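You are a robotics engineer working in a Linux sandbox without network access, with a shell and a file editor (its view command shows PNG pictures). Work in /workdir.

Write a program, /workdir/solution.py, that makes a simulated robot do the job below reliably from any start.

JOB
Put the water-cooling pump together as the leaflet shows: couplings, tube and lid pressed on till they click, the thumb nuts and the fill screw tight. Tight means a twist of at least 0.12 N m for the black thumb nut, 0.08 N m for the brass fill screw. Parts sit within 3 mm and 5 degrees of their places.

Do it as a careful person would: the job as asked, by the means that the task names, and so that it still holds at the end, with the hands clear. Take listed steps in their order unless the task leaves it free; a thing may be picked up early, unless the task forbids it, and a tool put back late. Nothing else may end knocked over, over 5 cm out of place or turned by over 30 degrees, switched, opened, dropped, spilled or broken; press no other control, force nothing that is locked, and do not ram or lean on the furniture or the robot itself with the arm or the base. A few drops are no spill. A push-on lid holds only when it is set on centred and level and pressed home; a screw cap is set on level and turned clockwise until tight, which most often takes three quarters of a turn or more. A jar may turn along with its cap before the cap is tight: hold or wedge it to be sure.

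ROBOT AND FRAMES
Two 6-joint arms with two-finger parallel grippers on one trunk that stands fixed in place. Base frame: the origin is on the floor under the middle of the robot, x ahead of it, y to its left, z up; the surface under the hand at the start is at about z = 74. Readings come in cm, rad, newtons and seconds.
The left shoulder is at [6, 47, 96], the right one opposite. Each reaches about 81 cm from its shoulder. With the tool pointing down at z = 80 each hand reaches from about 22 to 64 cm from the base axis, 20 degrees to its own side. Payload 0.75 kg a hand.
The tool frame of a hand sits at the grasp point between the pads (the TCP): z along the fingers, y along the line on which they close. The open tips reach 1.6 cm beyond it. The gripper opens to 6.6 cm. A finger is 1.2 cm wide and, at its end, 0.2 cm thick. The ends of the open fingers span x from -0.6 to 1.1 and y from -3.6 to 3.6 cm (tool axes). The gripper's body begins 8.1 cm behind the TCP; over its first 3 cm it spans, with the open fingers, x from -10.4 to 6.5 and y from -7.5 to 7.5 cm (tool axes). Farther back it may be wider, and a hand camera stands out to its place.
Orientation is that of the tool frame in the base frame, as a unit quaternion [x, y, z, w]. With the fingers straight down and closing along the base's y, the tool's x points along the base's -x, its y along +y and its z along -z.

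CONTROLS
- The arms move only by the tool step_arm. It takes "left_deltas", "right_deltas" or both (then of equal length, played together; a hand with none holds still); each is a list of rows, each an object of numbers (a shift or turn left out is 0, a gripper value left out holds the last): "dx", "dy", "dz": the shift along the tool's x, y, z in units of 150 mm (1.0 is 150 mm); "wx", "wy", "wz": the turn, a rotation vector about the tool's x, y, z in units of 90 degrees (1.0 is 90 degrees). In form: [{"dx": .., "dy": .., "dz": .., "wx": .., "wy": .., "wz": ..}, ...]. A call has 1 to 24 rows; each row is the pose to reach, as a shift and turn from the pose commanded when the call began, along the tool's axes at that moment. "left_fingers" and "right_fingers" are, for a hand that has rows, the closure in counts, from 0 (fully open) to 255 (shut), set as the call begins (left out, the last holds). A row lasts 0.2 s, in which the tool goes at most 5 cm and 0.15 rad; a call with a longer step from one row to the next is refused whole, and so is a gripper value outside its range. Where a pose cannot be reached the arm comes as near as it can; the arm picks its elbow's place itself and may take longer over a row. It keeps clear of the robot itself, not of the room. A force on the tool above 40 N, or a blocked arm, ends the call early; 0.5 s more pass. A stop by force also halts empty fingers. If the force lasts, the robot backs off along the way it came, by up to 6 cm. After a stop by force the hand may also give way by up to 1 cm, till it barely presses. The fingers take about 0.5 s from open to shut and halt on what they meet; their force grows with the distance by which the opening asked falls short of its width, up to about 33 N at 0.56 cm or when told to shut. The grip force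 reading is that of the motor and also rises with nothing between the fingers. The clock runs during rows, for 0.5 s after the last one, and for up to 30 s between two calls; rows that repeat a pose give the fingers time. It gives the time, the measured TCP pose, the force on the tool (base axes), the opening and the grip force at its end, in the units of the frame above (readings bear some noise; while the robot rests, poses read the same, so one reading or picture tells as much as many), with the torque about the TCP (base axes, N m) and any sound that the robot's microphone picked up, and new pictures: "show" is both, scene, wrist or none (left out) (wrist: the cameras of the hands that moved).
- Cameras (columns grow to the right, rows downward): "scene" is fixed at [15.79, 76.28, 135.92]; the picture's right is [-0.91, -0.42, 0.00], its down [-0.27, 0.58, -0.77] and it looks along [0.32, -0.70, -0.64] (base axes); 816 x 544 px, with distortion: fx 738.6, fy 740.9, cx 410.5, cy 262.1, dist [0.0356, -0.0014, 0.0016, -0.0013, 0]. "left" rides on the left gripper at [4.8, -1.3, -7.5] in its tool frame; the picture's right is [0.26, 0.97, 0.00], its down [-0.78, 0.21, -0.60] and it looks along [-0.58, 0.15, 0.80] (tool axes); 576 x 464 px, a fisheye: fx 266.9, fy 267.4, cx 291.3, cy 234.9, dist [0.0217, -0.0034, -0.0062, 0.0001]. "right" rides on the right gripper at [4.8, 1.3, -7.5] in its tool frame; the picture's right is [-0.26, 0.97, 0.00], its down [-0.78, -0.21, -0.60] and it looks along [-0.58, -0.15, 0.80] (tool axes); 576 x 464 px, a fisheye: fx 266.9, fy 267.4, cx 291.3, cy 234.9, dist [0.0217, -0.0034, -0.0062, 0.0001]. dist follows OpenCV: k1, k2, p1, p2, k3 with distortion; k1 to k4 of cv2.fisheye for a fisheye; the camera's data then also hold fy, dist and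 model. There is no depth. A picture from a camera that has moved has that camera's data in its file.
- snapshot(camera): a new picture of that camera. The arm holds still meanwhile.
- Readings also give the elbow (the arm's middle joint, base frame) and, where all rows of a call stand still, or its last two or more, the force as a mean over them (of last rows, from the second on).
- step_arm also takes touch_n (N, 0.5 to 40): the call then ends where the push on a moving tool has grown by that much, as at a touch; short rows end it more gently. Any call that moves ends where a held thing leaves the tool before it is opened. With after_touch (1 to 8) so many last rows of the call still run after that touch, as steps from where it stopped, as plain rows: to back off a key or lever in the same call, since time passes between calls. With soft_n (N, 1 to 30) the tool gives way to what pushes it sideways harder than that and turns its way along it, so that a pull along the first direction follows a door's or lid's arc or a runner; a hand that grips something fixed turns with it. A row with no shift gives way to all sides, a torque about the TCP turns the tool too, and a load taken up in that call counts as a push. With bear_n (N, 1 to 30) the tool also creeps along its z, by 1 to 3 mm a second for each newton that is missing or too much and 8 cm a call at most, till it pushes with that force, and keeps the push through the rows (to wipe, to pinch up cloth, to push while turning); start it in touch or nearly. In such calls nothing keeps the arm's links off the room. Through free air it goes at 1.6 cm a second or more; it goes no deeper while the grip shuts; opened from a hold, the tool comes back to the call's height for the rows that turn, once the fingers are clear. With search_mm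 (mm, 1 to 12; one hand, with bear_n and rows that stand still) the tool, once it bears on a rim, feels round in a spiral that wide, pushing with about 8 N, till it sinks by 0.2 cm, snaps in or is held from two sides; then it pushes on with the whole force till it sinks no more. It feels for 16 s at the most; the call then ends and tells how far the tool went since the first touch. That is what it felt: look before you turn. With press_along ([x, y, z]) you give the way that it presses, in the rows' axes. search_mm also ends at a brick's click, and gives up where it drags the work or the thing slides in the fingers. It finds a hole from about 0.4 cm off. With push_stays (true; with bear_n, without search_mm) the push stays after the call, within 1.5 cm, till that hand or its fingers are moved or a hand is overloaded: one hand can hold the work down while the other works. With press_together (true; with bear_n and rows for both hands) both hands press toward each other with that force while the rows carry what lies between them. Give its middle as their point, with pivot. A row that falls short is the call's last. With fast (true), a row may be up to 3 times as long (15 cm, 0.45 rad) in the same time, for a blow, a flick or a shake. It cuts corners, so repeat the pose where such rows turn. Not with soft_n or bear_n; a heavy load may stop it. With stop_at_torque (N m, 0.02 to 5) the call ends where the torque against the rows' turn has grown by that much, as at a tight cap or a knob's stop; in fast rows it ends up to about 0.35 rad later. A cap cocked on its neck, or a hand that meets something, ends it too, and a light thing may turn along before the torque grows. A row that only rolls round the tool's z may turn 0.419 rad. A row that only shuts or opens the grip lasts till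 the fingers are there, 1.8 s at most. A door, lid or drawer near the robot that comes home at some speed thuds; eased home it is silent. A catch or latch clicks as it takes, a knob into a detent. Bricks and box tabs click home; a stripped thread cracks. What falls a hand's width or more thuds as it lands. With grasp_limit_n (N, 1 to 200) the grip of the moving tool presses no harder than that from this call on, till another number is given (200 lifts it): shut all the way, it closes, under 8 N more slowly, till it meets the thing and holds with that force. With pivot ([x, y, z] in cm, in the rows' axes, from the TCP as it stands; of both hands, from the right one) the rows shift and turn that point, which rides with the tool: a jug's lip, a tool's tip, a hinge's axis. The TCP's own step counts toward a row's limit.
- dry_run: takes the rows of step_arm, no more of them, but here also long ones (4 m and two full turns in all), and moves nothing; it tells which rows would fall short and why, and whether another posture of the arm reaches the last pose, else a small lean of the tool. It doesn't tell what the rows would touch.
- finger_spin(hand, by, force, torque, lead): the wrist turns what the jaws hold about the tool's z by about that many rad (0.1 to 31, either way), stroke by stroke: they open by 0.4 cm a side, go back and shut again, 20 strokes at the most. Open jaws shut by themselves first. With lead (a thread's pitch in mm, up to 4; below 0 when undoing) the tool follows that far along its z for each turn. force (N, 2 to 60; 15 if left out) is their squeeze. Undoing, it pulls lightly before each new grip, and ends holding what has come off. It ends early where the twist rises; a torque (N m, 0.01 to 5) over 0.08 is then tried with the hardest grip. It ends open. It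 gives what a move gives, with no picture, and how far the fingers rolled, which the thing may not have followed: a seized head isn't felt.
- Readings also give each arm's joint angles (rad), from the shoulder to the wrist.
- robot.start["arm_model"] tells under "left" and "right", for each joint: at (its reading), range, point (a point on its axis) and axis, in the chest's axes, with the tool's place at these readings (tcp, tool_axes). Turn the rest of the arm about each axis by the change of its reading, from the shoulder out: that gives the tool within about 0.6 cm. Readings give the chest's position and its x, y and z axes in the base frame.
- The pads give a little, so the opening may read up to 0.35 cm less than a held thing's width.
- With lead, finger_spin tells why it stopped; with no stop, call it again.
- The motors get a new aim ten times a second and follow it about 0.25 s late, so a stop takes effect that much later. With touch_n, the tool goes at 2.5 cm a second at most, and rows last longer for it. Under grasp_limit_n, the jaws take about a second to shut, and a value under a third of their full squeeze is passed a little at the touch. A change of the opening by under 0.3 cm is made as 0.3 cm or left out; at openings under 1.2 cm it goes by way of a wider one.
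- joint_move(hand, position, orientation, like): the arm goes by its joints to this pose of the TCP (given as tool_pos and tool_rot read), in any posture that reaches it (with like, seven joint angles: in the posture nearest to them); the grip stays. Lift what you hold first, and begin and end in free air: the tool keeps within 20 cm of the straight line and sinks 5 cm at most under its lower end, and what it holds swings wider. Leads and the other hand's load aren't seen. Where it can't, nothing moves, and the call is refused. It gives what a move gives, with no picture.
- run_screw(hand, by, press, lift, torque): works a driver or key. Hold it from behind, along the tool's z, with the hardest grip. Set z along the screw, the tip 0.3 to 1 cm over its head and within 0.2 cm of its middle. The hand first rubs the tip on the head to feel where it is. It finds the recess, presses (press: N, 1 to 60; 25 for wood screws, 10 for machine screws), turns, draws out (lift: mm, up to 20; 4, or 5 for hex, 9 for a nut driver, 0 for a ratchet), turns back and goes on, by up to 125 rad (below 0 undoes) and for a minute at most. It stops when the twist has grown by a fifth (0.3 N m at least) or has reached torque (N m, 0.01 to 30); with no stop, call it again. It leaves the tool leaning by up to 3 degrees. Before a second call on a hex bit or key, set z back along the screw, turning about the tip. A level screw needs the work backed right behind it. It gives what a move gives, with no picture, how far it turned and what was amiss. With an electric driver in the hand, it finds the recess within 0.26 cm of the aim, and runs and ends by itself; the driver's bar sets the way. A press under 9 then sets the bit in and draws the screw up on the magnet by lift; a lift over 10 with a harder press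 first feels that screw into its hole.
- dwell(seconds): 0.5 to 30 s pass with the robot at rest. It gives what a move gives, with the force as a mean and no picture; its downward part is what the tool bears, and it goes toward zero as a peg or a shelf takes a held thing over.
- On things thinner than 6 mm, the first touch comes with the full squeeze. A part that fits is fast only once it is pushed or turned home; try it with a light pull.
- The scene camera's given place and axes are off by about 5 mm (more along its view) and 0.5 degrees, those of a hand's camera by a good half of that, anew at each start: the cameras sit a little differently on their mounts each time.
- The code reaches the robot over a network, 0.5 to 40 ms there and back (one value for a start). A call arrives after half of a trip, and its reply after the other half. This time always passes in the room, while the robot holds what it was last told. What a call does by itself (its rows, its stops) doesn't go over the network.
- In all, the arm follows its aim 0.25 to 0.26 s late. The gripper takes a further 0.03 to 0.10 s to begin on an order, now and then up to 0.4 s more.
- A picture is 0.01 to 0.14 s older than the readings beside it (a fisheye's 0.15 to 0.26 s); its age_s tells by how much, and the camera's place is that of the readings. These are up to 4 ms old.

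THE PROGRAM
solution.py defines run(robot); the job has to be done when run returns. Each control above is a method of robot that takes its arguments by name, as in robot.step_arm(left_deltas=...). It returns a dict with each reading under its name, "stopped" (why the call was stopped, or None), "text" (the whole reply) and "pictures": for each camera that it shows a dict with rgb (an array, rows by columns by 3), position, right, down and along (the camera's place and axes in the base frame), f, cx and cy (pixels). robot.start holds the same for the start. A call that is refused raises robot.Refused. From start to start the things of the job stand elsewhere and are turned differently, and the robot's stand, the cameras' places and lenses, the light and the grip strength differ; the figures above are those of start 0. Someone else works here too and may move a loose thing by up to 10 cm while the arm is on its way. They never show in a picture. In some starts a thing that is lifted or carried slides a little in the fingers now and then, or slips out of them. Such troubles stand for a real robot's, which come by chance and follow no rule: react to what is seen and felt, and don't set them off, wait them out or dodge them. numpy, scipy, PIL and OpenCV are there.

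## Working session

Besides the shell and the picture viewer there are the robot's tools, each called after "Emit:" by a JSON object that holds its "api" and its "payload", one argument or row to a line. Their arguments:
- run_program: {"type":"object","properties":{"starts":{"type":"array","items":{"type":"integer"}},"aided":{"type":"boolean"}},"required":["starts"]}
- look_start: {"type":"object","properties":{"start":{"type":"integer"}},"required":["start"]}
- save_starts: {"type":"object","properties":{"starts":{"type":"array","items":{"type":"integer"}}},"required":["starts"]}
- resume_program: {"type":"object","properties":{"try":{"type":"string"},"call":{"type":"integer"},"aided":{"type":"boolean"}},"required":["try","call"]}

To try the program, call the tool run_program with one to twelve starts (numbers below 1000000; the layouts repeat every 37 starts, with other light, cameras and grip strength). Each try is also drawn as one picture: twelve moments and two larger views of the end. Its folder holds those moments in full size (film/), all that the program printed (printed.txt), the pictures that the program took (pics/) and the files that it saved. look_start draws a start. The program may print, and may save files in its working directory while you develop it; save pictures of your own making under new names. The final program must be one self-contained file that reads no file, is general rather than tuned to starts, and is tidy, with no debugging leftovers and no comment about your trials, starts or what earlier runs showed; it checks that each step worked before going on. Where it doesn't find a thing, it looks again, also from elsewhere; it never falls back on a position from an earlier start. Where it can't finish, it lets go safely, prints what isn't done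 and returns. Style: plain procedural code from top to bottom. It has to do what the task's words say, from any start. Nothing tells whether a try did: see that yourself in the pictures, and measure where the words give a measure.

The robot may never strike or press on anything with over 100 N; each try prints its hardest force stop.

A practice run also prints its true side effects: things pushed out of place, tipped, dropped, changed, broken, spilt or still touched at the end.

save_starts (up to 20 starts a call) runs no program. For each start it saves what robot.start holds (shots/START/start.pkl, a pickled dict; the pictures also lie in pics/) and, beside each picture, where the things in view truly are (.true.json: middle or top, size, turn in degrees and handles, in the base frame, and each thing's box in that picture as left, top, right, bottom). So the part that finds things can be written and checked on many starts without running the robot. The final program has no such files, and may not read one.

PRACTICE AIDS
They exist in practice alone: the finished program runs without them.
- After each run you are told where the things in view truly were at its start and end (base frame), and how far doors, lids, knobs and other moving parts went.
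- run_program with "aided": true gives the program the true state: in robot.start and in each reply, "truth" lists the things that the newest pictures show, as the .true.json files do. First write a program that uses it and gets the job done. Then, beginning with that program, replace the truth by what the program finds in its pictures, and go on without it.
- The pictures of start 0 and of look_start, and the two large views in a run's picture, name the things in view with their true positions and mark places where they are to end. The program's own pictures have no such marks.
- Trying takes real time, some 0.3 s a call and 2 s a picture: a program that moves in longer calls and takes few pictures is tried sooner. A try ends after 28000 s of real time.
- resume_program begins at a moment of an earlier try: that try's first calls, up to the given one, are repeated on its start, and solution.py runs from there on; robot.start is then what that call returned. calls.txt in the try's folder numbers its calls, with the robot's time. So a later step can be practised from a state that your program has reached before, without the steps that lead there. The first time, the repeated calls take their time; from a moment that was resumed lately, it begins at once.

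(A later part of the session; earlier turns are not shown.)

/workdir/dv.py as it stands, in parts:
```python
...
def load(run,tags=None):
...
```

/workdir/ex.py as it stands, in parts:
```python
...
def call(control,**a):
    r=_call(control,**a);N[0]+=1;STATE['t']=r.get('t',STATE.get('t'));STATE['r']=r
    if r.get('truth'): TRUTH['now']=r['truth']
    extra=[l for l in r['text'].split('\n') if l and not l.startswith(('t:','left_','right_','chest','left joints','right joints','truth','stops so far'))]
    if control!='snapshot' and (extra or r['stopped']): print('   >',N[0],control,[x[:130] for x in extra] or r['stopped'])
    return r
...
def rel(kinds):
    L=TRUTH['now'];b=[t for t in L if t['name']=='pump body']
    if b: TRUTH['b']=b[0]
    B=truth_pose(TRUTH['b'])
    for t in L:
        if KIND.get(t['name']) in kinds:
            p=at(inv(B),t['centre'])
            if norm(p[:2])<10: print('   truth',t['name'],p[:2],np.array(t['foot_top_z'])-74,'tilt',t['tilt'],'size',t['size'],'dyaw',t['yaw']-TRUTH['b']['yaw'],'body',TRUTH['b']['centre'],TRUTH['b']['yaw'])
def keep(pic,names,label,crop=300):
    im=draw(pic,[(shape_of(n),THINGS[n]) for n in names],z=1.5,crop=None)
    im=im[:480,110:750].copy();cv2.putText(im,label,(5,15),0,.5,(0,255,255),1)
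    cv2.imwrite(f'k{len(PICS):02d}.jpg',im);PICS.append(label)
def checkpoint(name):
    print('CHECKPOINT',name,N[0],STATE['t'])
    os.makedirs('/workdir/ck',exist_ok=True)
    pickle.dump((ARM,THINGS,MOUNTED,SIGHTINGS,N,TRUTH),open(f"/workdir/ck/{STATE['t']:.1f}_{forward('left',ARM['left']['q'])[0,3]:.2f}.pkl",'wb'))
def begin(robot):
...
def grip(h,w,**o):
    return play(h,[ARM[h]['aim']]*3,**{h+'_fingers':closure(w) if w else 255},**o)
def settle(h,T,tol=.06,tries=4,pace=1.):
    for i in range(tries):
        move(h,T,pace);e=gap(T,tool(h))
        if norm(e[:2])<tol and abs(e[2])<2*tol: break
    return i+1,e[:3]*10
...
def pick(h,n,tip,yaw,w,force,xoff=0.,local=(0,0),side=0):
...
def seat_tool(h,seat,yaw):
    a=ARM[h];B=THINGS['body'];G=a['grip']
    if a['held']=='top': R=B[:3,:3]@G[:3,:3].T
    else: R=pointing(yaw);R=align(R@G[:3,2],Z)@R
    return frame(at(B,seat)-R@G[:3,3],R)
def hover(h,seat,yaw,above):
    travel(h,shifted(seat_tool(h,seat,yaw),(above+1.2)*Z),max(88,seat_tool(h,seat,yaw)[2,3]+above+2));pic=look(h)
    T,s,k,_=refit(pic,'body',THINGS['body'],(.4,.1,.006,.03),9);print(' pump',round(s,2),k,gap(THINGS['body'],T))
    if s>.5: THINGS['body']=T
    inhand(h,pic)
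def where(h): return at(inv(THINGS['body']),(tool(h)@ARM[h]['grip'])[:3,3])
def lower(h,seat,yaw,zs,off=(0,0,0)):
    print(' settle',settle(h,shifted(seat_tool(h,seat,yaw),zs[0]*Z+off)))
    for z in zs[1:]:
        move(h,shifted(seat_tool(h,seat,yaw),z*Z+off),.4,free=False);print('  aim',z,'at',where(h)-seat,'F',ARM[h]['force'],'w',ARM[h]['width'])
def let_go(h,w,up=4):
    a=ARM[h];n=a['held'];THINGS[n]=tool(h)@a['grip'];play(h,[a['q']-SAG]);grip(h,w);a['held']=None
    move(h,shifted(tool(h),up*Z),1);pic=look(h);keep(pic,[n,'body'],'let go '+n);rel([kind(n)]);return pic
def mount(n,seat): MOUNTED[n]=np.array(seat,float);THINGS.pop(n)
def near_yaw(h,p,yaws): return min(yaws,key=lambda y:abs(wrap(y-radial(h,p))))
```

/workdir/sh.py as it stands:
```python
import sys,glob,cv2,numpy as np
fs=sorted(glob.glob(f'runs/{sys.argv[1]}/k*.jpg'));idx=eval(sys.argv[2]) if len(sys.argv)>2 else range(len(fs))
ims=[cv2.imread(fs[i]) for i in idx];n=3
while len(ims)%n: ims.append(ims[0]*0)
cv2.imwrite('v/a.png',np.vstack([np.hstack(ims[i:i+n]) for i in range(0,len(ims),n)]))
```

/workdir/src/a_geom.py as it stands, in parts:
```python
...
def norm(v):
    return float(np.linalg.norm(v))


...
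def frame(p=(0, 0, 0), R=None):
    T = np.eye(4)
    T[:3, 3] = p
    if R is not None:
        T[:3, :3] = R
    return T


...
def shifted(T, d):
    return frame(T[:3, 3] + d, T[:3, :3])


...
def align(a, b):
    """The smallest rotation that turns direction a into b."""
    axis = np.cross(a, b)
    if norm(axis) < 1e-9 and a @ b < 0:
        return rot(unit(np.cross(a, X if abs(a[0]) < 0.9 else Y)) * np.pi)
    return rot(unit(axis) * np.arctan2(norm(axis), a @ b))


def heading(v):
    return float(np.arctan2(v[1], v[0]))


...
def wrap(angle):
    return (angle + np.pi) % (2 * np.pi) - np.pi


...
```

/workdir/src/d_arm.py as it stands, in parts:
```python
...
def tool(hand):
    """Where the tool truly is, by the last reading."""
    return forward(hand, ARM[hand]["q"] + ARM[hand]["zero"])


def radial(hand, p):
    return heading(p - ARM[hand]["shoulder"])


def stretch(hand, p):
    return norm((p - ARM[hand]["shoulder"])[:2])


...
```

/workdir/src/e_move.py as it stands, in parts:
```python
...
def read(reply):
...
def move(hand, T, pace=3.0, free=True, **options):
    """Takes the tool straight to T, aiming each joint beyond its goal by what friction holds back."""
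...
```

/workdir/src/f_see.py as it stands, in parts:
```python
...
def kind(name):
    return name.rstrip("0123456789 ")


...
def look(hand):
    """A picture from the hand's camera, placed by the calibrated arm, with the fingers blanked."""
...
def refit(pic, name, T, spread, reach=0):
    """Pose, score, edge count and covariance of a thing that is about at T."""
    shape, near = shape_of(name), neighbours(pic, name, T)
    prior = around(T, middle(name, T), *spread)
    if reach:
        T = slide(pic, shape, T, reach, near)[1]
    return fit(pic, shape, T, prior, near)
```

View /workdir/start0/pics/000_scene.png

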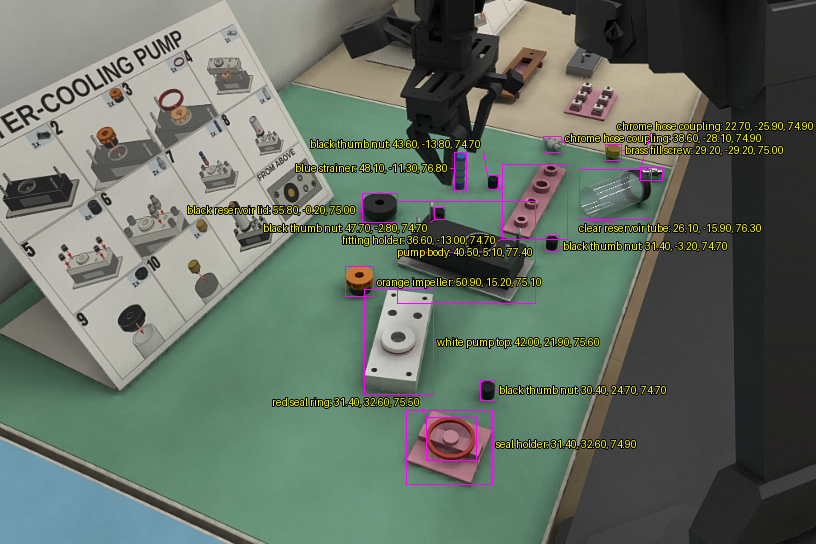

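```bash
cd /workdir && cat >> ex.py <<'EOF'
def aim_at(h,seat,yaw,above,tol=.06,tries=4):
    for i in range(tries):
        settle(h,shifted(seat_tool(h,seat,yaw),above*Z),tol,3);pic=look(h);a=ARM[h];n=a['held']
        T,s,k,_=refit(pic,'body',THINGS['body'],(.3,.03,.003,.02),6)
        if s>.5: THINGS['body']=T
        T2,s2,k2,_=refit(pic,n,THINGS[n],(.15,.03,.02,.03),4)
        if s2>.5: a['grip']=inv(tool(h))@T2;THINGS[n]=T2
        e=where(h)-seat;print('  aim_at',round(s,2),k,round(s2,2),k2,'off',e)
        if norm(e[:2])<tol: break
    keep(pic,[n,'body'],'aim '+n)
def down(h,d,pace=.5,**o):
    r=move(h,shifted(tool(h),-d*Z),pace,**o);return r
EOF
cat > solution.py <<'EOF'
import sys; sys.path.insert(0,'/workdir')
from ex import *
def run(robot):
    h='left';begin(robot);a=ARM[h]
    by=heading(THINGS['body'][:3,0]);cy=near_yaw(h,THINGS['body'][:3,3],[by,by+np.pi])
    MOUNTED['impeller'][2]=2.78
    n='ring';y=heading(THINGS['seal holder'][:3,1]);pick(h,n,.08,near_yaw(h,THINGS[n][:3,3],[y,y+np.pi]),1.3,8,.3,side=2.25)
    seat=np.array([-1.8,0,4.05]);hover(h,seat,cy,1.1);aim_at(h,seat,cy,.75);rel([n]);checkpoint('ring aimed')
    down(h,where(h)[2]-4.45);print(where(h)-seat);keep(look(h),[n],'down');rel([n]);let_go(h,.8);mount(n,seat);checkpoint(n)
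    n='top';y=heading(THINGS[n][:3,0]);ys=[y,y+np.pi];k=int(np.argmin([max(abs(wrap(y+j*np.pi-radial(h,THINGS[n][:3,3]))),abs(wrap(by+j*np.pi-radial(h,THINGS['body'][:3,3])))) for j in(0,1)]))
    pick(h,n,.5,ys[k],6.6,30,0,(-.2,0))
    seat=np.array([0,0,4.05]);hover(h,seat,cy,3);lower(h,seat,cy,[3.1,2.6,1,-.5]);let_go(h,6.6,6);rel(['ring','impeller']);mount(n,seat);checkpoint(n)
    n=min([x for x in THINGS if kind(x)=='nut'],key=lambda x:stretch(h,THINGS[x][:3,3]));pick(h,n,.3,radial(h,THINGS[n][:3,3])+.8,3,15)
    xy=min(STUDS,key=lambda s:stretch(h,at(THINGS['body'],(*s,0))));seat=np.array([*xy,6.24]);cy=radial(h,THINGS['body'][:3,3])+1.2
    hover(h,seat,cy,1.);aim_at(h,seat,cy,.95);rel(['nut']);checkpoint('nut aimed');down(h,.7);print(where(h)-seat,a['force']);checkpoint('nut down');look(h);rel(['nut'])
    r=call('finger_spin',hand=h,by=12,force=15,torque=.15,lead=.7);print(where(h)-seat,ARM[h]['width'],r[h+'_moment'],ARM[h]['q']);keep(look(h),[n,'body'],'spun');rel(['nut'])
EOF
```

```text
(no output)
```

Emit:
{"api": "resume_program", "payload": {
  "try": "010_start7",
  "call": 38,
  "aided": true
}}

```text
start 7: the program ran to its end; ended at 232 s after 94 calls; force stops 0; side effects: pump nut3 is still touched; picture: runs/018_start7/film.png
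truly, at the start (base frame, cm): pump body middle [38.3, 10.3, 77.4], turned 89.0 degrees; orange impeller middle [49.9, 17.0, 75.1], turned -111.0 degrees; red seal ring middle [30.0, 24.7, 75.5], turned -101.0 degrees; white pump top middle [46.2, 29.2, 75.6], turned -127.0 degrees; blue strainer middle [37.2, -2.6, 76.8], turned -43.0 degrees; black thumb nut middle [44.6, -4.9, 74.7], turned -29.0 degrees; black thumb nut middle [24.0, -20.9, 74.7], turned -111.0 degrees; black thumb nut middle [28.2, -22.2, 74.7], turned -148.0 degrees; black thumb nut middle [25.1, 5.6, 74.7], turned 46.0 degrees; chrome hose coupling middle [46.4, -10.1, 74.9], turned -79.0 degrees; chrome hose coupling middle [49.8, 9.0, 74.9], turned 176.0 degrees; clear reservoir tube middle [25.2, -12.3, 76.3], turned 167.0 degrees; black reservoir lid middle [28.3, -28.5, 75.0], turned -119.0 degrees; brass fill screw middle [44.5, -17.4, 75.0], turned -13.0 degrees; fitting holder middle [36.6, -18.0, 74.7], turned -90.0 degrees; seal holder middle [30.0, 24.7, 74.9], turned -101.0 degrees
truly, at the end (base frame, cm): pump body middle [38.3, 10.3, 77.4], turned 89.0 degrees; white pump top middle [38.4, 10.3, 79.6], turned 89.0 degrees; blue strainer middle [37.2, -2.6, 76.8], turned -43.0 degrees; black thumb nut middle [44.6, -4.9, 74.7], turned -29.0 degrees; black thumb nut middle [24.0, -20.9, 74.7], turned -111.0 degrees; black thumb nut middle [28.2, -22.2, 74.7], turned -148.0 degrees; black thumb nut middle [36.7, 15.4, 81.0], turned 16.0 degrees; chrome hose coupling middle [46.4, -10.1, 74.9], turned -79.0 degrees; chrome hose coupling middle [49.8, 9.0, 74.9], turned 176.0 degrees; clear reservoir tube middle [25.2, -12.3, 76.3], turned 167.0 degrees; black reservoir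 lid middle [28.3, -28.5, 75.0], turned -119.0 degrees; brass fill screw middle [44.5, -17.4, 75.0], turned -13.0 degrees; seal holder middle [30.0, 24.7, 74.9], turned -101.0 degrees; key switch middle [34.7, -46.9, 75.5], turned -90.0 degrees; key switch middle [34.7, -50.5, 75.5], turned -90.0 degrees; key switch middle [38.5, -46.9, 75.5], turned -90.0 degrees
  -0.01  2.18] d [-0.01 -0.01 -0.    0.    0.   -0.  ] w 5.56
 settle (4, array([0.43, 0.69, 0.42]))
  aim 2.6 at [0.02 0.03 2.61] F [ 1.6 -1.4  1.5] w 5.56
  aim 1 at [ 0.05 -0.03  0.9 ] F [-0.4 -1.1  2.3] w 5.56
  aim -0.5 at [ 0.04 -0.02 -0.  ] F [-1.1  2.7 11.2] w 5.56
   truth white pump top [0. 0.] [4.  7.2] tilt 0 size [14.0, 5.6, 3.2] dyaw 0.0 body [38.3, 10.3, 77.4] 89.0
   truth orange impeller [-1.8   0.07] [2.8 5.1] tilt 0 size [3.4, 3.4, 2.3] dyaw -253.0 body [38.3, 10.3, 77.4] 89.0
   truth red seal ring [-1.7  -0.03] [4.  4.4] tilt 0 size [4.9, 4.8, 0.4] dyaw -268.0 body [38.3, 10.3, 77.4] 89.0
CHECKPOINT top 91 160.3
MOVED nut 4 [23.  -0.4 74. ]
nut 4 before grasp 0.77 47 [-0.97 -0.43 -0.   -0.   -0.    0.  ]
   > 103 step_arm ["left hand out of reach, approached as far as the arm can: row 2 (row 2: the arm would meet the robot's body; short by 0.6 cm and 0"]
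   > 104 step_arm ["left hand out of reach, approached as far as the arm can: row 1 (row 1: the arm would meet the robot's body; short by 1.4 cm and 0"]
   > 105 step_arm ["left hand out of reach, approached as far as the arm can: row 1 (row 1: the arm would meet the robot's body; short by 1.4 cm and 0"]
   > 106 step_arm ["left hand out of reach, approached as far as the arm can: row 1 (row 1: the arm would meet the robot's body; short by 1.3 cm and 0"]
 settle (2, array([1.79, 0.51, 0.02])) (4, array([ 0.07, -0.2 ,  7.61]))
 width 1.51 14.9 grip [0.01 0.02 2.66]
 in hand 0.99 37 [-0.2   0.05  2.65] d [-0.21  0.05 -0.01  0.02  0.06 -0.  ] w 1.51
 pump 0.91 560 [-0.04  0.05 -0.02  0.    0.    0.01]
 in hand 0.74 35 [-0.2   0.05  2.65] d [ 0.   -0.01 -0.    0.   -0.   -0.  ] w 1.51
  aim_at 0.91 559 0.73 38 off [-0.1   0.01  1.06]
  aim_at 0.91 559 0.75 38 off [-0.14 -0.01  0.94]
  aim_at 0.91 560 0.74 38 off [-0.05  0.05  0.95]
  aim_at 0.9 558 0.76 38 off [-0.2   0.07  0.96]
   truth black thumb nut [5.77 2.  ] [7.3 8.9] tilt 4 size [1.6, 1.6, 1.5] dyaw -14.0 body [38.3, 10.3, 77.4] 89.0
CHECKPOINT nut aimed 128 208.7
[-0.26  0.02  0.45] [ 3.  -1.6  2.2]
CHECKPOINT nut down 129 210.4
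   truth black thumb nut [5.77 2.  ] [6.8 8.5] tilt 4 size [1.6, 1.6, 1.5] dyaw -13.0 body [38.3, 10.3, 77.4] 89.0
   > 131 finger_spin ['fingers rolled: 0.14', 'strokes: 1', 'stopped: the grip shut on nothing']
[-0.57 -0.08  0.53] 0.0 [0.04, 0.04, -0.05] [-0.85  0.46  1.73  0.11  0.92 -0.54]
   truth black thumb nut [5.07 1.69] [6. 8.] tilt 90 size [1.6, 1.6, 1.5] dyaw -73.0 body [38.3, 10.3, 77.4] 89.0
```

```bash
cd /workdir && head -30 runs/018_start7/printed.txt; python3 sh.py 018_start7 '[3,4,5,11,12,13]'; ls runs/018_start7/k*
```

```text
/workdir/ck/70.5_38.04.pkl
ring before grasp 0.99 239 [-0.72 -0.42  0.01 -0.   -0.   -0.  ]
 settle (1, array([0.21, 0.2 , 0.27])) (2, array([0.53, 0.33, 0.35]))
 width 0.36 9.5 grip [ 0.34 -2.3   1.71]
 in hand 0.98 123 [ 0.31 -2.23  1.7 ] d [-0.03  0.02 -0.    0.01 -0.    0.  ] w 0.39
 pump 0.95 222 [-0.05  0.04  0.03 -0.    0.    0.  ]
 in hand 0.95 124 [ 0.29 -2.23  1.7 ] d [-0.02  0.   -0.    0.01 -0.03 -0.  ] w 0.39
  aim_at 0.83 210 0.85 125 off [ 0.02 -0.02  0.66]
   truth red seal ring [-1.7  -0.13] [4.5 5.2] tilt 2 size [4.9, 4.8, 0.4] dyaw -268.0 body [38.3, 10.3, 77.4] 89.0
CHECKPOINT ring aimed 57 104.0
[ 0.02 -0.05  0.5 ]
   truth red seal ring [-1.7  -0.13] [4.4 5.1] tilt 3 size [4.9, 4.8, 0.4] dyaw -268.0 body [38.3, 10.3, 77.4] 89.0
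   truth red seal ring [-1.7  -0.03] [3.9 4.8] tilt 4 size [4.9, 4.8, 0.4] dyaw -268.0 body [38.3, 10.3, 77.4] 89.0
CHECKPOINT ring 63 109.9
top before grasp 0.91 337 [-0.    0.1   0.13 -0.   -0.01  0.  ]
 settle (2, array([ 1.56, -1.22,  0.36])) (1, array([0.74, 0.  , 0.9 ]))
 width 5.56 31.1 grip [0.25 0.05 2.19]
 in hand 0.76 420 [0.21 0.   2.18] d [-0.04  0.01 -0.    0.   -0.    0.  ] w 5.56
 pump 1.0 51 [-0.01 -0.12 -0.   -0.   -0.   -0.01]
 in hand 0.73 421 [ 0.2  -0.01  2.18] d [-0.01 -0.01 -0.    0.    0.   -0.  ] w 5.56
 settle (4, array([0.43, 0.69, 0.42]))
  aim 2.6 at [0.02 0.03 2.61] F [ 1.6 -1.4  1.5] w 5.56
  aim 1 at [ 0.05 -0.03  0.9 ] F [-0.4 -1.1  2.3] w 5.56
  aim -0.5 at [ 0.04 -0.02 -0.  ] F [-1.1  2.7 11.2] w 5.56
   truth white pump top [0. 0.] [4.  7.2] tilt 0 size [14.0, 5.6, 3.2] dyaw 0.0 body [38.3, 10.3, 77.4] 89.0
   truth orange impeller [-1.8   0.07] [2.8 5.1] tilt 0 size [3.4, 3.4, 2.3] dyaw -253.0 body [38.3, 10.3, 77.4] 89.0
   truth red seal ring [-1.7  -0.03] [4.  4.4] tilt 0 size [4.9, 4.8, 0.4] dyaw -268.0 body [38.3, 10.3, 77.4] 89.0
CHECKPOINT top 91 160.3
MOVED nut 4 [23.  -0.4 74. ]
nut 4 before grasp 0.77 47 [-0.97 -0.43 -0.   -0.   -0.    0.  ]
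runs/018_start7/k00.jpg
runs/018_start7/k01.jpg
runs/018_start7/k02.jpg
runs/018_start7/k03.jpg
runs/018_start7/k04.jpg
runs/018_start7/k05.jpg
runs/018_start7/k06.jpg
runs/018_start7/k07.jpg
runs/018_start7/k08.jpg
runs/018_start7/k09.jpg
runs/018_start7/k10.jpg
runs/018_start7/k11.jpg
runs/018_start7/k12.jpg
runs/018_start7/k13.jpg
runs/018_start7/k14.jpg
```

View /workdir/v/a.png

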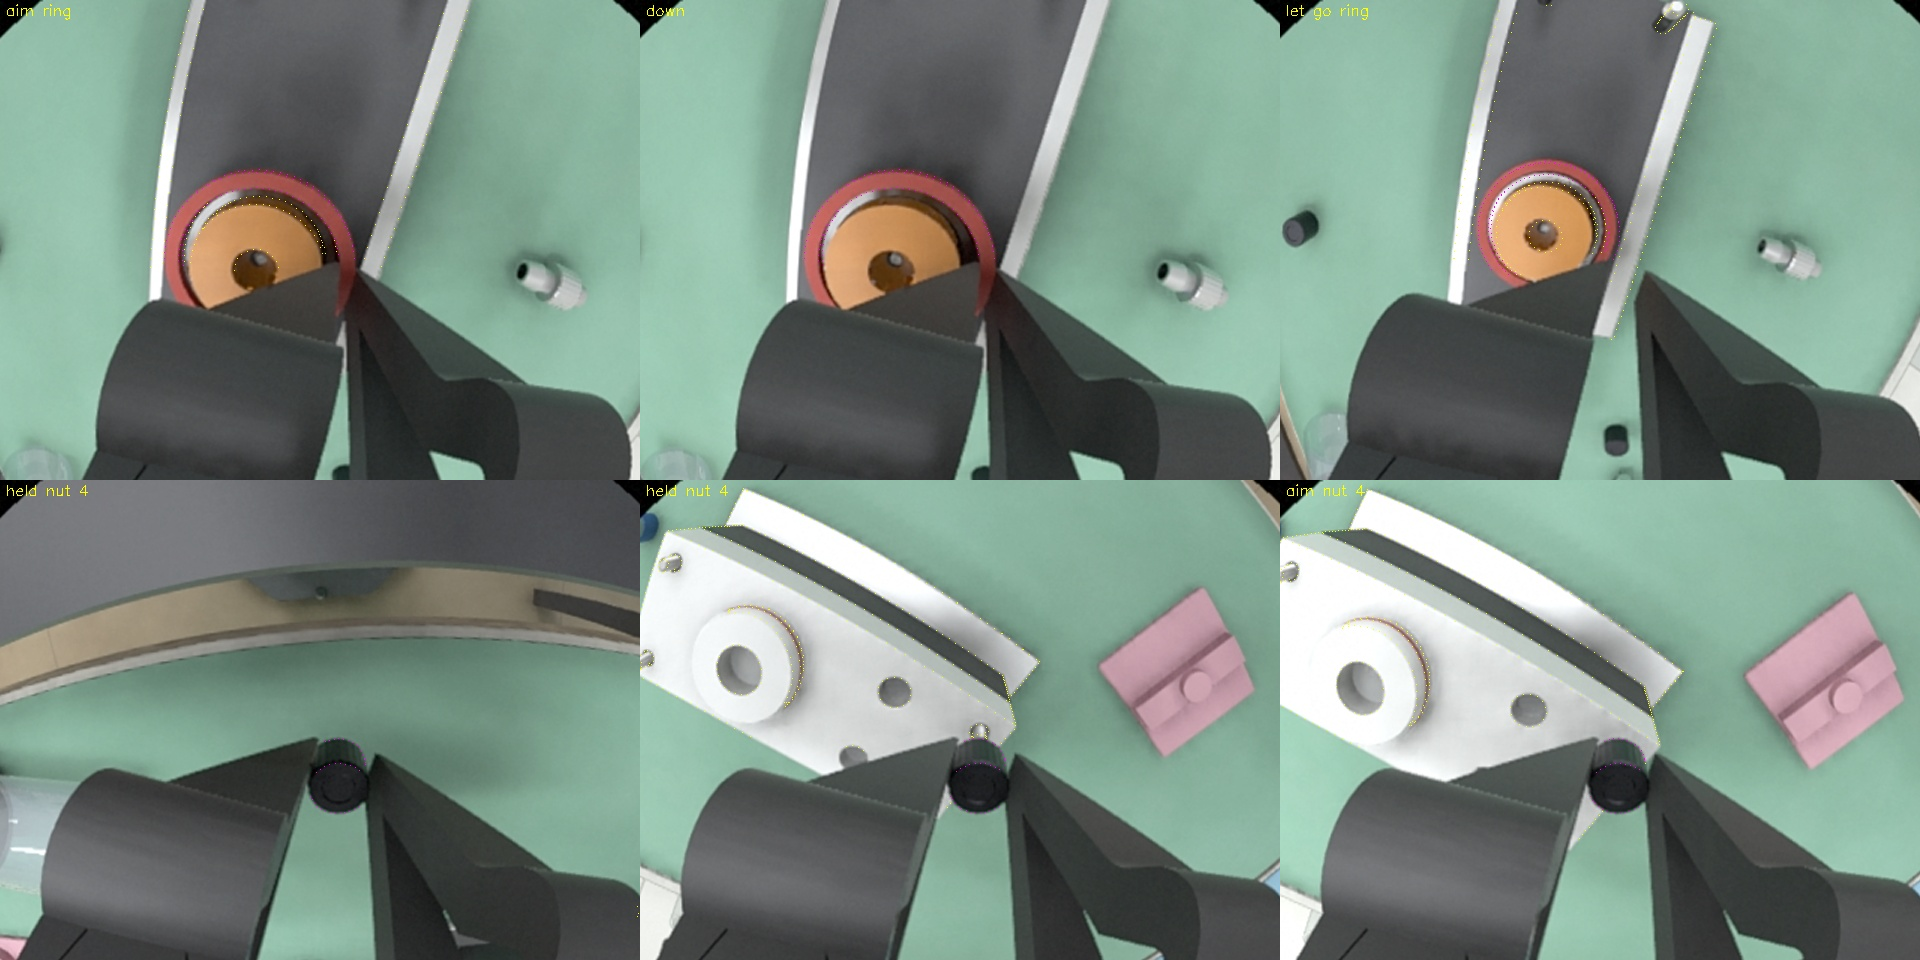

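```bash
cd /workdir && cat > solution.py <<'EOF'
import sys; sys.path.insert(0,'/workdir')
from ex import *
def still(h,n=3,**o):
    a=ARM[h];r=call('step_arm',**{h+'_deltas':[{}]*n},**o);a['aim']=a['q'].copy();return r
def run(robot):
    h='left';begin(robot);a=ARM[h]
    n=min([x for x in THINGS if kind(x)=='nut'],key=lambda x:stretch(h,THINGS[x][:3,3]));pick(h,n,.15,-2.8,3,25)
    xy=min(STUDS,key=lambda s:stretch(h,at(THINGS['body'],(*s,0))));seat=np.array([*xy,6.24]);cy=radial(h,THINGS['body'][:3,3])-1.2
    hover(h,seat,cy,1.);aim_at(h,seat,cy,.95,.1,2);rel(['nut']);checkpoint('nut aimed')
    r=still(h,bear_n=6,search_mm=4);print(r['text']);print(where(h)-seat,a['force']);checkpoint('nut down');look(h);rel(['nut'])
    r=call('finger_spin',hand=h,by=12,force=15,torque=.15,lead=.7);print(where(h)-seat,ARM[h]['width'],r[h+'_moment'],ARM[h]['q']);keep(look(h),[n,'body'],'spun');rel(['nut'])
EOF
```

```text
(no output)
```

Emit:
{"api": "resume_program", "payload": {
  "try": "018_start7",
  "call": 91,
  "aided": true
}}

```text
start 7: the program ran to its end; ended at 279 s after 27 calls; force stops 1, the hardest at 40 N; side effects: pump top is still touched; pump nut3 is still touched; picture: runs/019_start7/film.png
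truly, at the start (base frame, cm): pump body middle [38.3, 10.3, 77.4], turned 89.0 degrees; orange impeller middle [49.9, 17.0, 75.1], turned -111.0 degrees; red seal ring middle [30.0, 24.7, 75.5], turned -101.0 degrees; white pump top middle [46.2, 29.2, 75.6], turned -127.0 degrees; blue strainer middle [37.2, -2.6, 76.8], turned -43.0 degrees; black thumb nut middle [44.6, -4.9, 74.7], turned -29.0 degrees; black thumb nut middle [24.0, -20.9, 74.7], turned -111.0 degrees; black thumb nut middle [28.2, -22.2, 74.7], turned -148.0 degrees; black thumb nut middle [25.1, 5.6, 74.7], turned 46.0 degrees; chrome hose coupling middle [46.4, -10.1, 74.9], turned -79.0 degrees; chrome hose coupling middle [49.8, 9.0, 74.9], turned 176.0 degrees; clear reservoir tube middle [25.2, -12.3, 76.3], turned 167.0 degrees; black reservoir lid middle [28.3, -28.5, 75.0], turned -119.0 degrees; brass fill screw middle [44.5, -17.4, 75.0], turned -13.0 degrees; fitting holder middle [36.6, -18.0, 74.7], turned -90.0 degrees; seal holder middle [30.0, 24.7, 74.9], turned -101.0 degrees
truly, at the end (base frame, cm): pump body middle [38.6, 10.4, 77.4], turned 90.0 degrees; white pump top middle [38.6, 10.3, 79.6], turned 90.0 degrees; blue strainer middle [37.2, -2.6, 76.8], turned -43.0 degrees; black thumb nut middle [44.6, -4.9, 74.7], turned -29.0 degrees; black thumb nut middle [24.0, -20.9, 74.7], turned -111.0 degrees; black thumb nut middle [28.2, -22.2, 74.7], turned -148.0 degrees; black thumb nut middle [36.7, 16.5, 81.4], turned -15.0 degrees; chrome hose coupling middle [46.4, -10.1, 74.9], turned -79.0 degrees; chrome hose coupling middle [49.8, 9.0, 74.9], turned 176.0 degrees; clear reservoir tube middle [25.2, -12.3, 76.3], turned 167.0 degrees; black reservoir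 lid middle [28.3, -28.5, 75.0], turned -119.0 degrees; brass fill screw middle [44.5, -17.4, 75.0], turned -13.0 degrees; seal holder middle [30.0, 24.7, 74.9], turned -101.0 degrees; key switch middle [34.7, -46.9, 75.5], turned -90.0 degrees; key switch middle [34.7, -50.5, 75.5], turned -90.0 degrees; key switch middle [38.5, -46.9, 75.5], turned -90.0 degrees
r/ck/160.3_38.31.pkl
MOVED nut 4 [23.  -0.4 74. ]
nut 4 before grasp 0.92 60 [-1.1  -0.37  0.02  0.   -0.   -0.  ]
 settle (2, array([ 0.15,  1.36, -1.66])) (1, array([ 0.42, -0.32,  1.28]))
 width 1.48 22.4 grip [-0.03 -0.05  1.88]
 in hand 1.0 35 [0.01 0.03 1.88] d [0.04 0.03 0.01 0.02 0.05 0.  ] w 1.48
 pump 0.93 376 [-0.13  0.14 -0.01  0.    0.01  0.01]
 in hand 0.92 35 [-0.    0.03  1.92] d [-0.01  0.    0.03  0.01  0.01 -0.  ] w 1.48
  aim_at 0.93 367 0.91 35 off [0.08 0.07 0.94]
  aim_at 0.93 373 0.9 35 off [-0.02 -0.03  0.94]
   truth black thumb nut [6.27 1.81] [7.2 8.8] tilt 4 size [1.6, 1.6, 1.5] dyaw -9.0 body [38.3, 10.3, 77.4] 89.0
CHECKPOINT nut aimed 114 194.7
   > 115 step_arm ['the left tool went since the first touch: [-0.29, 0.15, -0.3]', 'stopped in row 3 (left hand): the force on the tool passed its limit at 40 N (the readings are from after the stop); the commanded']
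t: 207.0
left_tool_pos: [36.4, 15.81, 82.33]
left_tool_rot: [0.86, 0.508, 0.003, 0.057]
left_wrist_force: [6.6, -6.6, 2.5]
left_mean force: [0.65, -0.12, 8.68]
left_moment: [0.21, 0.43, -0.05]
left_gripper_width: 1.48
left_finger_force: 23.3
left_joint angles: [0.787, 0.428, 0.0, 1.813, 0.031, 0.789, -1.309]
left_elbow: [18.6, 34.34, 120.79]
right_tool_pos: [27.82, -44.92, 101.86]
right_tool_rot: [-0.001, 1.0, 0.008, 0.001]
right_wrist_force: [0.0, -0.3, -0.6]
right_mean force: [-0.06, -0.01, -0.02]
right_moment: [-0.01, 0.03, 0.02]
right_gripper_width: 6.6
right_finger_force: 0.1
right_joint angles: [0.08, -0.457, 0.0, 2.152, 0.016, 1.445, 0.077]
right_elbow: [-1.89, -47.59, 125.59]
left joints allow a turn about the tool's z of: [1.745, -4.363]
the left tool went since the first touch: [-0.29, 0.15, -0.3]
chest position: [-0.02, 0.02, 96.03]
chest axes: [[1.0, 0.0, 0.0001], [0.0, 1.0, 0.0], [-0.0001, 0.0, 1.0]]
stops so far: 1, the hardest at 40 N
stopped in row 3 (left hand): the force on the tool passed its limit at 40 N (the readings are from after the stop); the commanded pose is now the measured one
[-0.13 -0.    0.29] [ 6.6 -6.6  2.5]
CHECKPOINT nut down 115 207.0
   truth black thumb nut [6.1 2. ] [6.7 8.2] tilt 0 size [1.6, 1.6, 1.5] dyaw -8.0 body [38.6, 10.4, 77.4] 90.0
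   > 117 finger_spin ['fingers rolled: 0.995', 'strokes: 4', 'stopped: the grip shut on nothing']
[ 0.17 -0.39 -0.36] 2.08 [0.09, 0.05, 0.39] [-0.79  0.45  1.8   0.    0.79  2.75]
   truth black thumb nut [6.1 1.9] [6.7 8.2] tilt 0 size [1.6, 1.6, 1.5] dyaw -105.0 body [38.6, 10.4, 77.4] 90.0
```

```bash
cd /workdir && cat >> ex.py <<'EOF'
def still(h,n=3,**o):
    a=ARM[h];r=call('step_arm',**{h+'_deltas':[{}]*n},**o);a['aim']=a['q'].copy();return r
def roll(h,to,rate=.41,hold=0,**o):
    a=ARM[h];by=to-a['aim'][5];k=int(abs(by)/rate)+1
    r=call('step_arm',**{h+'_deltas':[{'wz':float(by*min(i+1,k)/k/(np.pi/2))} for i in range(k+hold)]},**o)
    a['aim']=a['aim']+np.r_[0,0,0,0,0,by]
    if r['stopped']: a['aim']=a['q'].copy()
    return r
def snap(): call('snapshot',camera='scene')
EOF
cat > solution.py <<'EOF'
import sys; sys.path.insert(0,'/workdir')
from ex import *
def run(robot):
    h='left';begin(robot);a=ARM[h];n=a['held'];print(a['range'][5],a['q'])
    xy=min(STUDS,key=lambda s:stretch(h,at(THINGS['body'],(*s,0))));seat=np.array([*xy,6.24])
    down(h,.7);print(where(h)-seat,a['force']);look(h);rel(['nut'])
    grip(h,0,grasp_limit_n=15)
    for i in range(7):
        for to in (0,2.9):
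            r=roll(h,to);print('roll',where(h)-seat,a['width'],r[h+'_moment'],a['force'],a['q'][5]-a['aim'][5]);look(h);rel(['nut'])
        grip(h,2.6);roll(h,-2.9);T=tool(h);R=align(T[:3,2],-Z)@T[:3,:3]
        print(' settle',settle(h,frame(at(THINGS['body'],seat+[0,0,1.85]),R),.1,2))
        grip(h,0,grasp_limit_n=15)
        if i==0: checkpoint('stroke')
    keep(look(h),[n,'body'],'spun')
EOF
```

```text
(no output)
```

Emit:
{"api": "resume_program", "payload": {
  "try": "019_start7",
  "call": 114,
  "aided": true
}}

```text
start 7: the program ran to its end; ended at 285 s after 62 calls; force stops 0; side effects: pump nut3 is still touched; picture: runs/020_start7/film.png
truly, at the start (base frame, cm): pump body middle [38.3, 10.3, 77.4], turned 89.0 degrees; orange impeller middle [49.9, 17.0, 75.1], turned -111.0 degrees; red seal ring middle [30.0, 24.7, 75.5], turned -101.0 degrees; white pump top middle [46.2, 29.2, 75.6], turned -127.0 degrees; blue strainer middle [37.2, -2.6, 76.8], turned -43.0 degrees; black thumb nut middle [44.6, -4.9, 74.7], turned -29.0 degrees; black thumb nut middle [24.0, -20.9, 74.7], turned -111.0 degrees; black thumb nut middle [28.2, -22.2, 74.7], turned -148.0 degrees; black thumb nut middle [25.1, 5.6, 74.7], turned 46.0 degrees; chrome hose coupling middle [46.4, -10.1, 74.9], turned -79.0 degrees; chrome hose coupling middle [49.8, 9.0, 74.9], turned 176.0 degrees; clear reservoir tube middle [25.2, -12.3, 76.3], turned 167.0 degrees; black reservoir lid middle [28.3, -28.5, 75.0], turned -119.0 degrees; brass fill screw middle [44.5, -17.4, 75.0], turned -13.0 degrees; fitting holder middle [36.6, -18.0, 74.7], turned -90.0 degrees; seal holder middle [30.0, 24.7, 74.9], turned -101.0 degrees
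truly, at the end (base frame, cm): pump body middle [38.3, 10.3, 77.4], turned 89.0 degrees; white pump top middle [38.3, 10.3, 79.6], turned 89.0 degrees; blue strainer middle [37.2, -2.6, 76.8], turned -43.0 degrees; black thumb nut middle [44.6, -4.9, 74.7], turned -29.0 degrees; black thumb nut middle [24.0, -20.9, 74.7], turned -111.0 degrees; black thumb nut middle [28.2, -22.2, 74.7], turned -148.0 degrees; black thumb nut middle [36.5, 16.5, 80.9], turned 96.0 degrees; chrome hose coupling middle [46.4, -10.1, 74.9], turned -79.0 degrees; chrome hose coupling middle [49.8, 9.0, 74.9], turned 176.0 degrees; clear reservoir tube middle [25.2, -12.3, 76.3], turned 167.0 degrees; black reservoir lid middle [28.3, -28.5, 75.0], turned -119.0 degrees; brass fill screw middle [44.5, -17.4, 75.0], turned -13.0 degrees; seal holder middle [30.0, 24.7, 74.9], turned -101.0 degrees; key switch middle [34.7, -46.9, 75.5], turned -90.0 degrees; key switch middle [34.7, -50.5, 75.5], turned -90.0 degrees; key switch middle [38.5, -46.9, 75.5], turned -90.0 degrees
, 10.3, 77.4] 89.0
roll [ 0.    0.07 -0.16] 1.43 [0.11, 0.12, 0.19] [ 1.9 -1.8 -0.4] -0.01791139089224547
   truth black thumb nut [6.17 1.81] [6.6 8.1] tilt 0 size [1.6, 1.6, 1.5] dyaw -145.0 body [38.3, 10.3, 77.4] 89.0
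 settle (1, array([ 0.18,  0.04, -0.48]))
roll [ 0.09  0.07 -0.15] 1.51 [-0.01, 0.01, 0.15] [-3.4  3.5 -0.2] -0.012807763649820994
   truth black thumb nut [6.17 1.81] [6.5 8. ] tilt 0 size [1.6, 1.6, 1.5] dyaw 52.0 body [38.3, 10.3, 77.4] 89.0
roll [-0.03  0.02 -0.15] 1.48 [0.06, -0.02, 0.1] [-1.6  1.4 -0.2] -0.009130808969277204
   truth black thumb nut [6.17 1.81] [6.5 8. ] tilt 0 size [1.6, 1.6, 1.5] dyaw -110.0 body [38.3, 10.3, 77.4] 89.0
 settle (1, array([-0.21, -0.56, -0.39]))
roll [ 0.07  0.1  -0.13] 1.51 [0.01, -0.07, 0.12] [-1.5  1.3 -0.3] -0.008229194595547721
   truth black thumb nut [6.17 1.81] [6.5 8. ] tilt 0 size [1.6, 1.6, 1.5] dyaw 84.0 body [38.3, 10.3, 77.4] 89.0
roll [-0.03  0.01 -0.18] 1.51 [0.04, 0.07, 0.14] [ 0.1 -0.9  0.1] -0.008363278825534781
   truth black thumb nut [6.17 1.81] [6.4 7.9] tilt 0 size [1.6, 1.6, 1.5] dyaw -82.0 body [38.3, 10.3, 77.4] 89.0
 settle (2, array([-0.74,  0.52, -0.25]))
roll [ 0.12  0.08 -0.1 ] 1.43 [0.12, 0.18, 0.19] [0.3 0.5 0.4] -0.011230864436963247
   truth black thumb nut [6.17 1.81] [6.4 7.9] tilt 0 size [1.6, 1.6, 1.5] dyaw -247.0 body [38.3, 10.3, 77.4] 89.0
roll [-0.06  0.   -0.15] 1.43 [0.05, -0.02, 0.14] [ 1.9 -2.6  0.5] -0.0034826281267261727
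   truth black thumb nut [6.17 1.91] [6.3 7.8] tilt 0 size [1.6, 1.6, 1.5] dyaw -54.0 body [38.3, 10.3, 77.4] 89.0
 settle (1, array([-0.03, -0.07, -0.16]))
roll [ 0.07  0.1  -0.14] 1.51 [0.04, 0.07, 0.19] [0.1 0.3 0.3] -0.011186642621484515
   truth black thumb nut [6.17 1.91] [6.3 7.8] tilt 0 size [1.6, 1.6, 1.5] dyaw -218.0 body [38.3, 10.3, 77.4] 89.0
roll [ 0.01  0.08 -0.16] 1.51 [0.02, 0.03, 0.1] [-4.1  3.3 -0.2] -0.011133917314074093
   truth black thumb nut [6.17 1.91] [6.3 7.8] tilt 0 size [1.6, 1.6, 1.5] dyaw -22.0 body [38.3, 10.3, 77.4] 89.0
 settle (2, array([-0.02, -0.34,  0.2 ]))
roll [ 0.13  0.14 -0.08] 1.51 [0.2, 0.0, 0.05] [-2.9  0.7  1.5] -0.002359992336530002
   truth black thumb nut [6.17 1.91] [6.2 7.7] tilt 0 size [1.6, 1.6, 1.5] dyaw -187.0 body [38.3, 10.3, 77.4] 89.0
roll [-0.04  0.02 -0.1 ] 1.51 [0.06, -0.12, 0.08] [-1.2  0.8 -0.9] -0.004119507383563814
   truth black thumb nut [6.17 1.91] [6.2 7.7] tilt 0 size [1.6, 1.6, 1.5] dyaw 7.0 body [38.3, 10.3, 77.4] 89.0
 settle (1, array([-0.03, -0.46,  0.12]))
```

```bash
cd /workdir && head -12 runs/020_start7/printed.txt; tail -3 runs/020_start7/calls.txt
cat > solution.py <<'EOF'
import sys; sys.path.insert(0,'/workdir')
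from ex import *
def run(robot):
    h='left';STATE['robot']=robot;STATE['t']=robot.start['t']
    for a,b in zip((ARM,THINGS,MOUNTED,SIGHTINGS,N,TRUTH),pickle.load(open('/workdir/ck/194.7_36.59.pkl' if 0 else glob.glob('/workdir/ck/194.7*')[0],'rb'))):
        a.clear();a.update(b) if isinstance(a,dict) else a.extend(b)
    read(robot.start);a=ARM[h];n=a['held'];a['aim']=a['q']-SAG;N[0]=176
    xy=min(STUDS,key=lambda s:stretch(h,at(THINGS['body'],(*s,0))));seat=np.array([*xy,6.24])
    for F in (15,15,33):
        grip(h,0,grasp_limit_n=F)
        for to in (-2,-1,0,1,2,2.9):
            r=roll(h,to);print('roll',to,a['width'],r[h+'_finger_force'],r[h+'_moment'],a['force'],round(a['q'][5]-a['aim'][5],3));look(h);rel(['nut'])
        grip(h,2.6);r=roll(h,-2.9);print('back',r[h+'_moment']);T=tool(h);R=align(T[:3,2],-Z)@T[:3,:3]
        print(' settle',settle(h,frame(at(THINGS['body'],seat+[0,0,1.85]),R),.1,2))
    r=roll(h,0);print('free',r[h+'_moment'],round(a['q'][5]-a['aim'][5],3))
    move(h,shifted(tool(h),5*Z));mount(n,seat);a['held']=None;keep(look(h),['body'],'done');checkpoint('nut done')
EOF
```

```text
/workdir/ck/194.7_36.49.pkl
[-3.05  3.05] [-0.79  0.43  1.78 -0.02  0.85  1.29]
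[-0.06  0.01  0.36] [-0.1 -0.5  1.2]
   truth black thumb nut [6.17 1.81] [6.7 8.2] tilt 0 size [1.6, 1.6, 1.5] dyaw -9.0 body [38.3, 10.3, 77.4] 89.0
roll [-0.04 -0.01  0.36] 1.53 [0.26, -0.06, -0.23] [ 3.8 -3.8  1.3] 0.018985939117926683
   truth black thumb nut [6.17 1.81] [6.7 8.2] tilt 0 size [1.6, 1.6, 1.5] dyaw -7.0 body [38.3, 10.3, 77.4] 89.0
roll [-0.03  0.06  0.35] 1.53 [0.19, 0.21, 0.16] [ 3.2 -3.1  2.2] -0.011106337500115693
   truth black thumb nut [6.17 1.81] [6.6 8.1] tilt 0 size [1.6, 1.6, 1.5] dyaw -174.0 body [38.3, 10.3, 77.4] 89.0
 settle (1, array([-0.33,  0.75, -0.67]))
CHECKPOINT stroke 125 209.0
roll [ 0.03  0.04 -0.13] 1.43 [0.01, 0.0, 0.2] [ 0.8 -0.2 -0.1] -0.01555112328886964
   truth black thumb nut [6.17 1.81] [6.6 8.1] tilt 0 size [1.6, 1.6, 1.5] dyaw 21.0 body [38.3, 10.3, 77.4] 89.0
174 282.8 s step_arm
175 284.5 s step_arm
176 284.5 s snapshot
```

Emit:
{"api": "resume_program", "payload": {
  "try": "020_start7",
  "call": 176,
  "aided": true
}}

```text
start 7: the program ran to its end; ended at 341 s after 54 calls; force stops 0; side effects: none; picture: runs/021_start7/film.png
truly, at the start (base frame, cm): pump body middle [38.3, 10.3, 77.4], turned 89.0 degrees; orange impeller middle [49.9, 17.0, 75.1], turned -111.0 degrees; red seal ring middle [30.0, 24.7, 75.5], turned -101.0 degrees; white pump top middle [46.2, 29.2, 75.6], turned -127.0 degrees; blue strainer middle [37.2, -2.6, 76.8], turned -43.0 degrees; black thumb nut middle [44.6, -4.9, 74.7], turned -29.0 degrees; black thumb nut middle [24.0, -20.9, 74.7], turned -111.0 degrees; black thumb nut middle [28.2, -22.2, 74.7], turned -148.0 degrees; black thumb nut middle [25.1, 5.6, 74.7], turned 46.0 degrees; chrome hose coupling middle [46.4, -10.1,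 74.9], turned -79.0 degrees; chrome hose coupling middle [49.8, 9.0, 74.9], turned 176.0 degrees; clear reservoir tube middle [25.2, -12.3, 76.3], turned 167.0 degrees; black reservoir lid middle [28.3, -28.5, 75.0], turned -119.0 degrees; brass fill screw middle [44.5, -17.4, 75.0], turned -13.0 degrees; fitting holder middle [36.6, -18.0, 74.7], turned -90.0 degrees; seal holder middle [30.0, 24.7, 74.9], turned -101.0 degrees
truly, at the end (base frame, cm): pump body middle [38.8, 10.8, 77.4], turned 73.0 degrees; white pump top middle [38.8, 10.8, 79.6], turned 73.0 degrees; blue strainer middle [37.2, -2.6, 76.8], turned -43.0 degrees; black thumb nut middle [44.6, -4.9, 74.7], turned -29.0 degrees; black thumb nut middle [24.0, -20.9, 74.7], turned -111.0 degrees; black thumb nut middle [28.2, -22.2, 74.7], turned -148.0 degrees; black thumb nut middle [38.8, 17.2, 80.9], turned 58.0 degrees; chrome hose coupling middle [46.4, -10.1, 74.9], turned -79.0 degrees; chrome hose coupling middle [49.8, 9.0, 74.9], turned 176.0 degrees; clear reservoir tube middle [25.2, -12.3, 76.3], turned 167.0 degrees; black reservoir lid middle [28.3, -28.5, 75.0], turned -119.0 degrees; brass fill screw middle [44.5, -17.4, 75.0], turned -13.0 degrees; seal holder middle [30.0, 24.7, 74.9], turned -101.0 degrees; key switch middle [34.7, -46.9, 75.5], turned -90.0 degrees; key switch middle [34.7, -50.5, 75.5], turned -90.0 degrees; key switch middle [38.5, -46.9, 75.5], turned -90.0 degrees
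uth black thumb nut [6.11 1.92] [6.2 7.7] tilt 0 size [1.6, 1.6, 1.5] dyaw -15.0 body [38.5, 10.4, 77.4] 87.0
back [-0.19, -0.11, -0.21]
 settle (2, array([-17.2 , -12.69,   4.03]))
roll -2 0.0 13.4 [-0.25, 0.01, 0.32] [-9.1  0.   8.4] -0.015
   truth black thumb nut [6.09 1.83] [6.2 7.7] tilt 0 size [1.6, 1.6, 1.5] dyaw -15.0 body [38.5, 10.2, 77.4] 86.0
roll -1 0.0 14.1 [-0.09, -0.17, 0.07] [-12.8   4.7   8.9] -0.008
   truth black thumb nut [6.09 1.83] [6.2 7.7] tilt 0 size [1.6, 1.6, 1.5] dyaw -15.0 body [38.5, 10.2, 77.4] 86.0
roll 0 0.0 13.3 [-0.25, -0.19, 0.26] [-12.5   5.3  14.2] -0.011
   truth black thumb nut [6.09 1.83] [6.2 7.7] tilt 0 size [1.6, 1.6, 1.5] dyaw -15.0 body [38.5, 10.2, 77.5] 86.0
roll 1 0.0 13.4 [0.3, 0.44, 0.2] [-10.1   4.8  14. ] -0.013
   truth black thumb nut [6.09 1.83] [6.2 7.7] tilt 0 size [1.6, 1.6, 1.5] dyaw -15.0 body [38.5, 10.2, 77.5] 86.0
roll 2 0.0 13.1 [-0.27, -0.12, 0.26] [-9.5  9.2 15.4] -0.014
   truth black thumb nut [6.09 1.83] [6.2 7.7] tilt 0 size [1.6, 1.6, 1.5] dyaw -15.0 body [38.5, 10.2, 77.4] 86.0
roll 2.9 0.0 13.7 [0.19, 0.2, 0.1] [-7.2 10.9  6.3] -0.008
   truth black thumb nut [6.09 1.83] [6.2 7.7] tilt 0 size [1.6, 1.6, 1.5] dyaw -15.0 body [38.5, 10.2, 77.4] 86.0
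back [-0.29, -0.04, -0.18]
 settle (2, array([ -4.48, -14.26,   5.19]))
roll -2 0.0 24.0 [-0.06, -0.12, 0.12] [-8.3  2.   9.2] -0.012
   truth black thumb nut [6.15 1.91] [6.2 7.7] tilt 0 size [1.6, 1.6, 1.5] dyaw -15.0 body [38.9, 10.3, 77.4] 79.0
roll -1 0.0 23.4 [-0.19, -0.15, 0.15] [-11.    6.1  12.6] -0.013
   truth black thumb nut [6.15 1.91] [6.2 7.7] tilt 0 size [1.6, 1.6, 1.5] dyaw -15.0 body [38.9, 10.3, 77.4] 79.0
roll 0 0.0 24.5 [0.19, 0.12, 0.07] [-8.4  7.6  7.1] -0.007
   truth black thumb nut [6.15 1.91] [6.2 7.7] tilt 0 size [1.6, 1.6, 1.5] dyaw -15.0 body [38.9, 10.3, 77.4] 79.0
roll 1 0.0 24.1 [-0.04, 0.1, 0.22] [-5.1  7.4  4.1] -0.015
   truth black thumb nut [6.15 1.91] [6.2 7.7] tilt 0 size [1.6, 1.6, 1.5] dyaw -15.0 body [38.9, 10.3, 77.4] 79.0
roll 2 0.0 24.4 [-0.08, -0.09, 0.11] [-3.8  7.6  4.2] -0.006
   truth black thumb nut [6.15 1.91] [6.2 7.7] tilt 0 size [1.6, 1.6, 1.5] dyaw -15.0 body [38.9, 10.3, 77.4] 79.0
roll 2.9 0.0 24.1 [-0.1, -0.21, 0.06] [-1.7  6.1  1.1] -0.003
   truth black thumb nut [6.15 1.91] [6.2 7.7] tilt 0 size [1.6, 1.6, 1.5] dyaw -15.0 body [38.9, 10.3, 77.4] 79.0
back [0.06, 0.01, -0.28]
 settle (2, array([-2.87, -4.34, -0.03]))
free [0.12, 0.07, 0.09] -0.014
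CHECKPOINT nut done 230 340.5
```

```bash
cd /workdir && head -16 runs/021_start7/printed.txt
```

```text
roll -2 1.48 13.1 [-0.03, -0.11, 0.11] [-0.8 -1.8  0.2] 0.004
   truth black thumb nut [6.17 1.91] [6.2 7.7] tilt 0 size [1.6, 1.6, 1.5] dyaw -15.0 body [38.3, 10.3, 77.4] 89.0
   > 180 step_arm ['stopped in row 3 (left hand): the held thing left the tool; the commanded pose is now the measured one']
roll -1 0.0 24.3 [0.05, 0.01, 0.02] [ 3.1 -2.9  2.3] 0.0
   truth black thumb nut [6.11 1.92] [6.2 7.7] tilt 0 size [1.6, 1.6, 1.5] dyaw -15.0 body [38.5, 10.4, 77.4] 87.0
roll 0 0.0 24.6 [-0.18, -0.26, 0.17] [-4.1  4.9  8.3] -0.018
   truth black thumb nut [6.11 1.92] [6.2 7.7] tilt 0 size [1.6, 1.6, 1.5] dyaw -15.0 body [38.5, 10.4, 77.4] 87.0
roll 1 0.0 24.4 [0.2, 0.13, 0.11] [-7.   8.7  3.7] -0.011
   truth black thumb nut [6.11 1.92] [6.2 7.7] tilt 0 size [1.6, 1.6, 1.5] dyaw -15.0 body [38.5, 10.4, 77.4] 87.0
roll 2 0.0 23.7 [-0.18, -0.2, 0.22] [-2.   7.8  8.5] -0.017
   truth black thumb nut [6.11 1.92] [6.2 7.7] tilt 0 size [1.6, 1.6, 1.5] dyaw -15.0 body [38.5, 10.4, 77.4] 87.0
roll 2.9 0.0 23.9 [0.23, 0.15, 0.24] [-0.2 11.4  5.9] -0.013
   truth black thumb nut [6.11 1.92] [6.2 7.7] tilt 0 size [1.6, 1.6, 1.5] dyaw -15.0 body [38.5, 10.4, 77.4] 87.0
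back [-0.19, -0.11, -0.21]
 settle (2, array([-17.2 , -12.69,   4.03]))
roll -2 0.0 13.4 [-0.25, 0.01, 0.32] [-9.1  0.   8.4] -0.015
```

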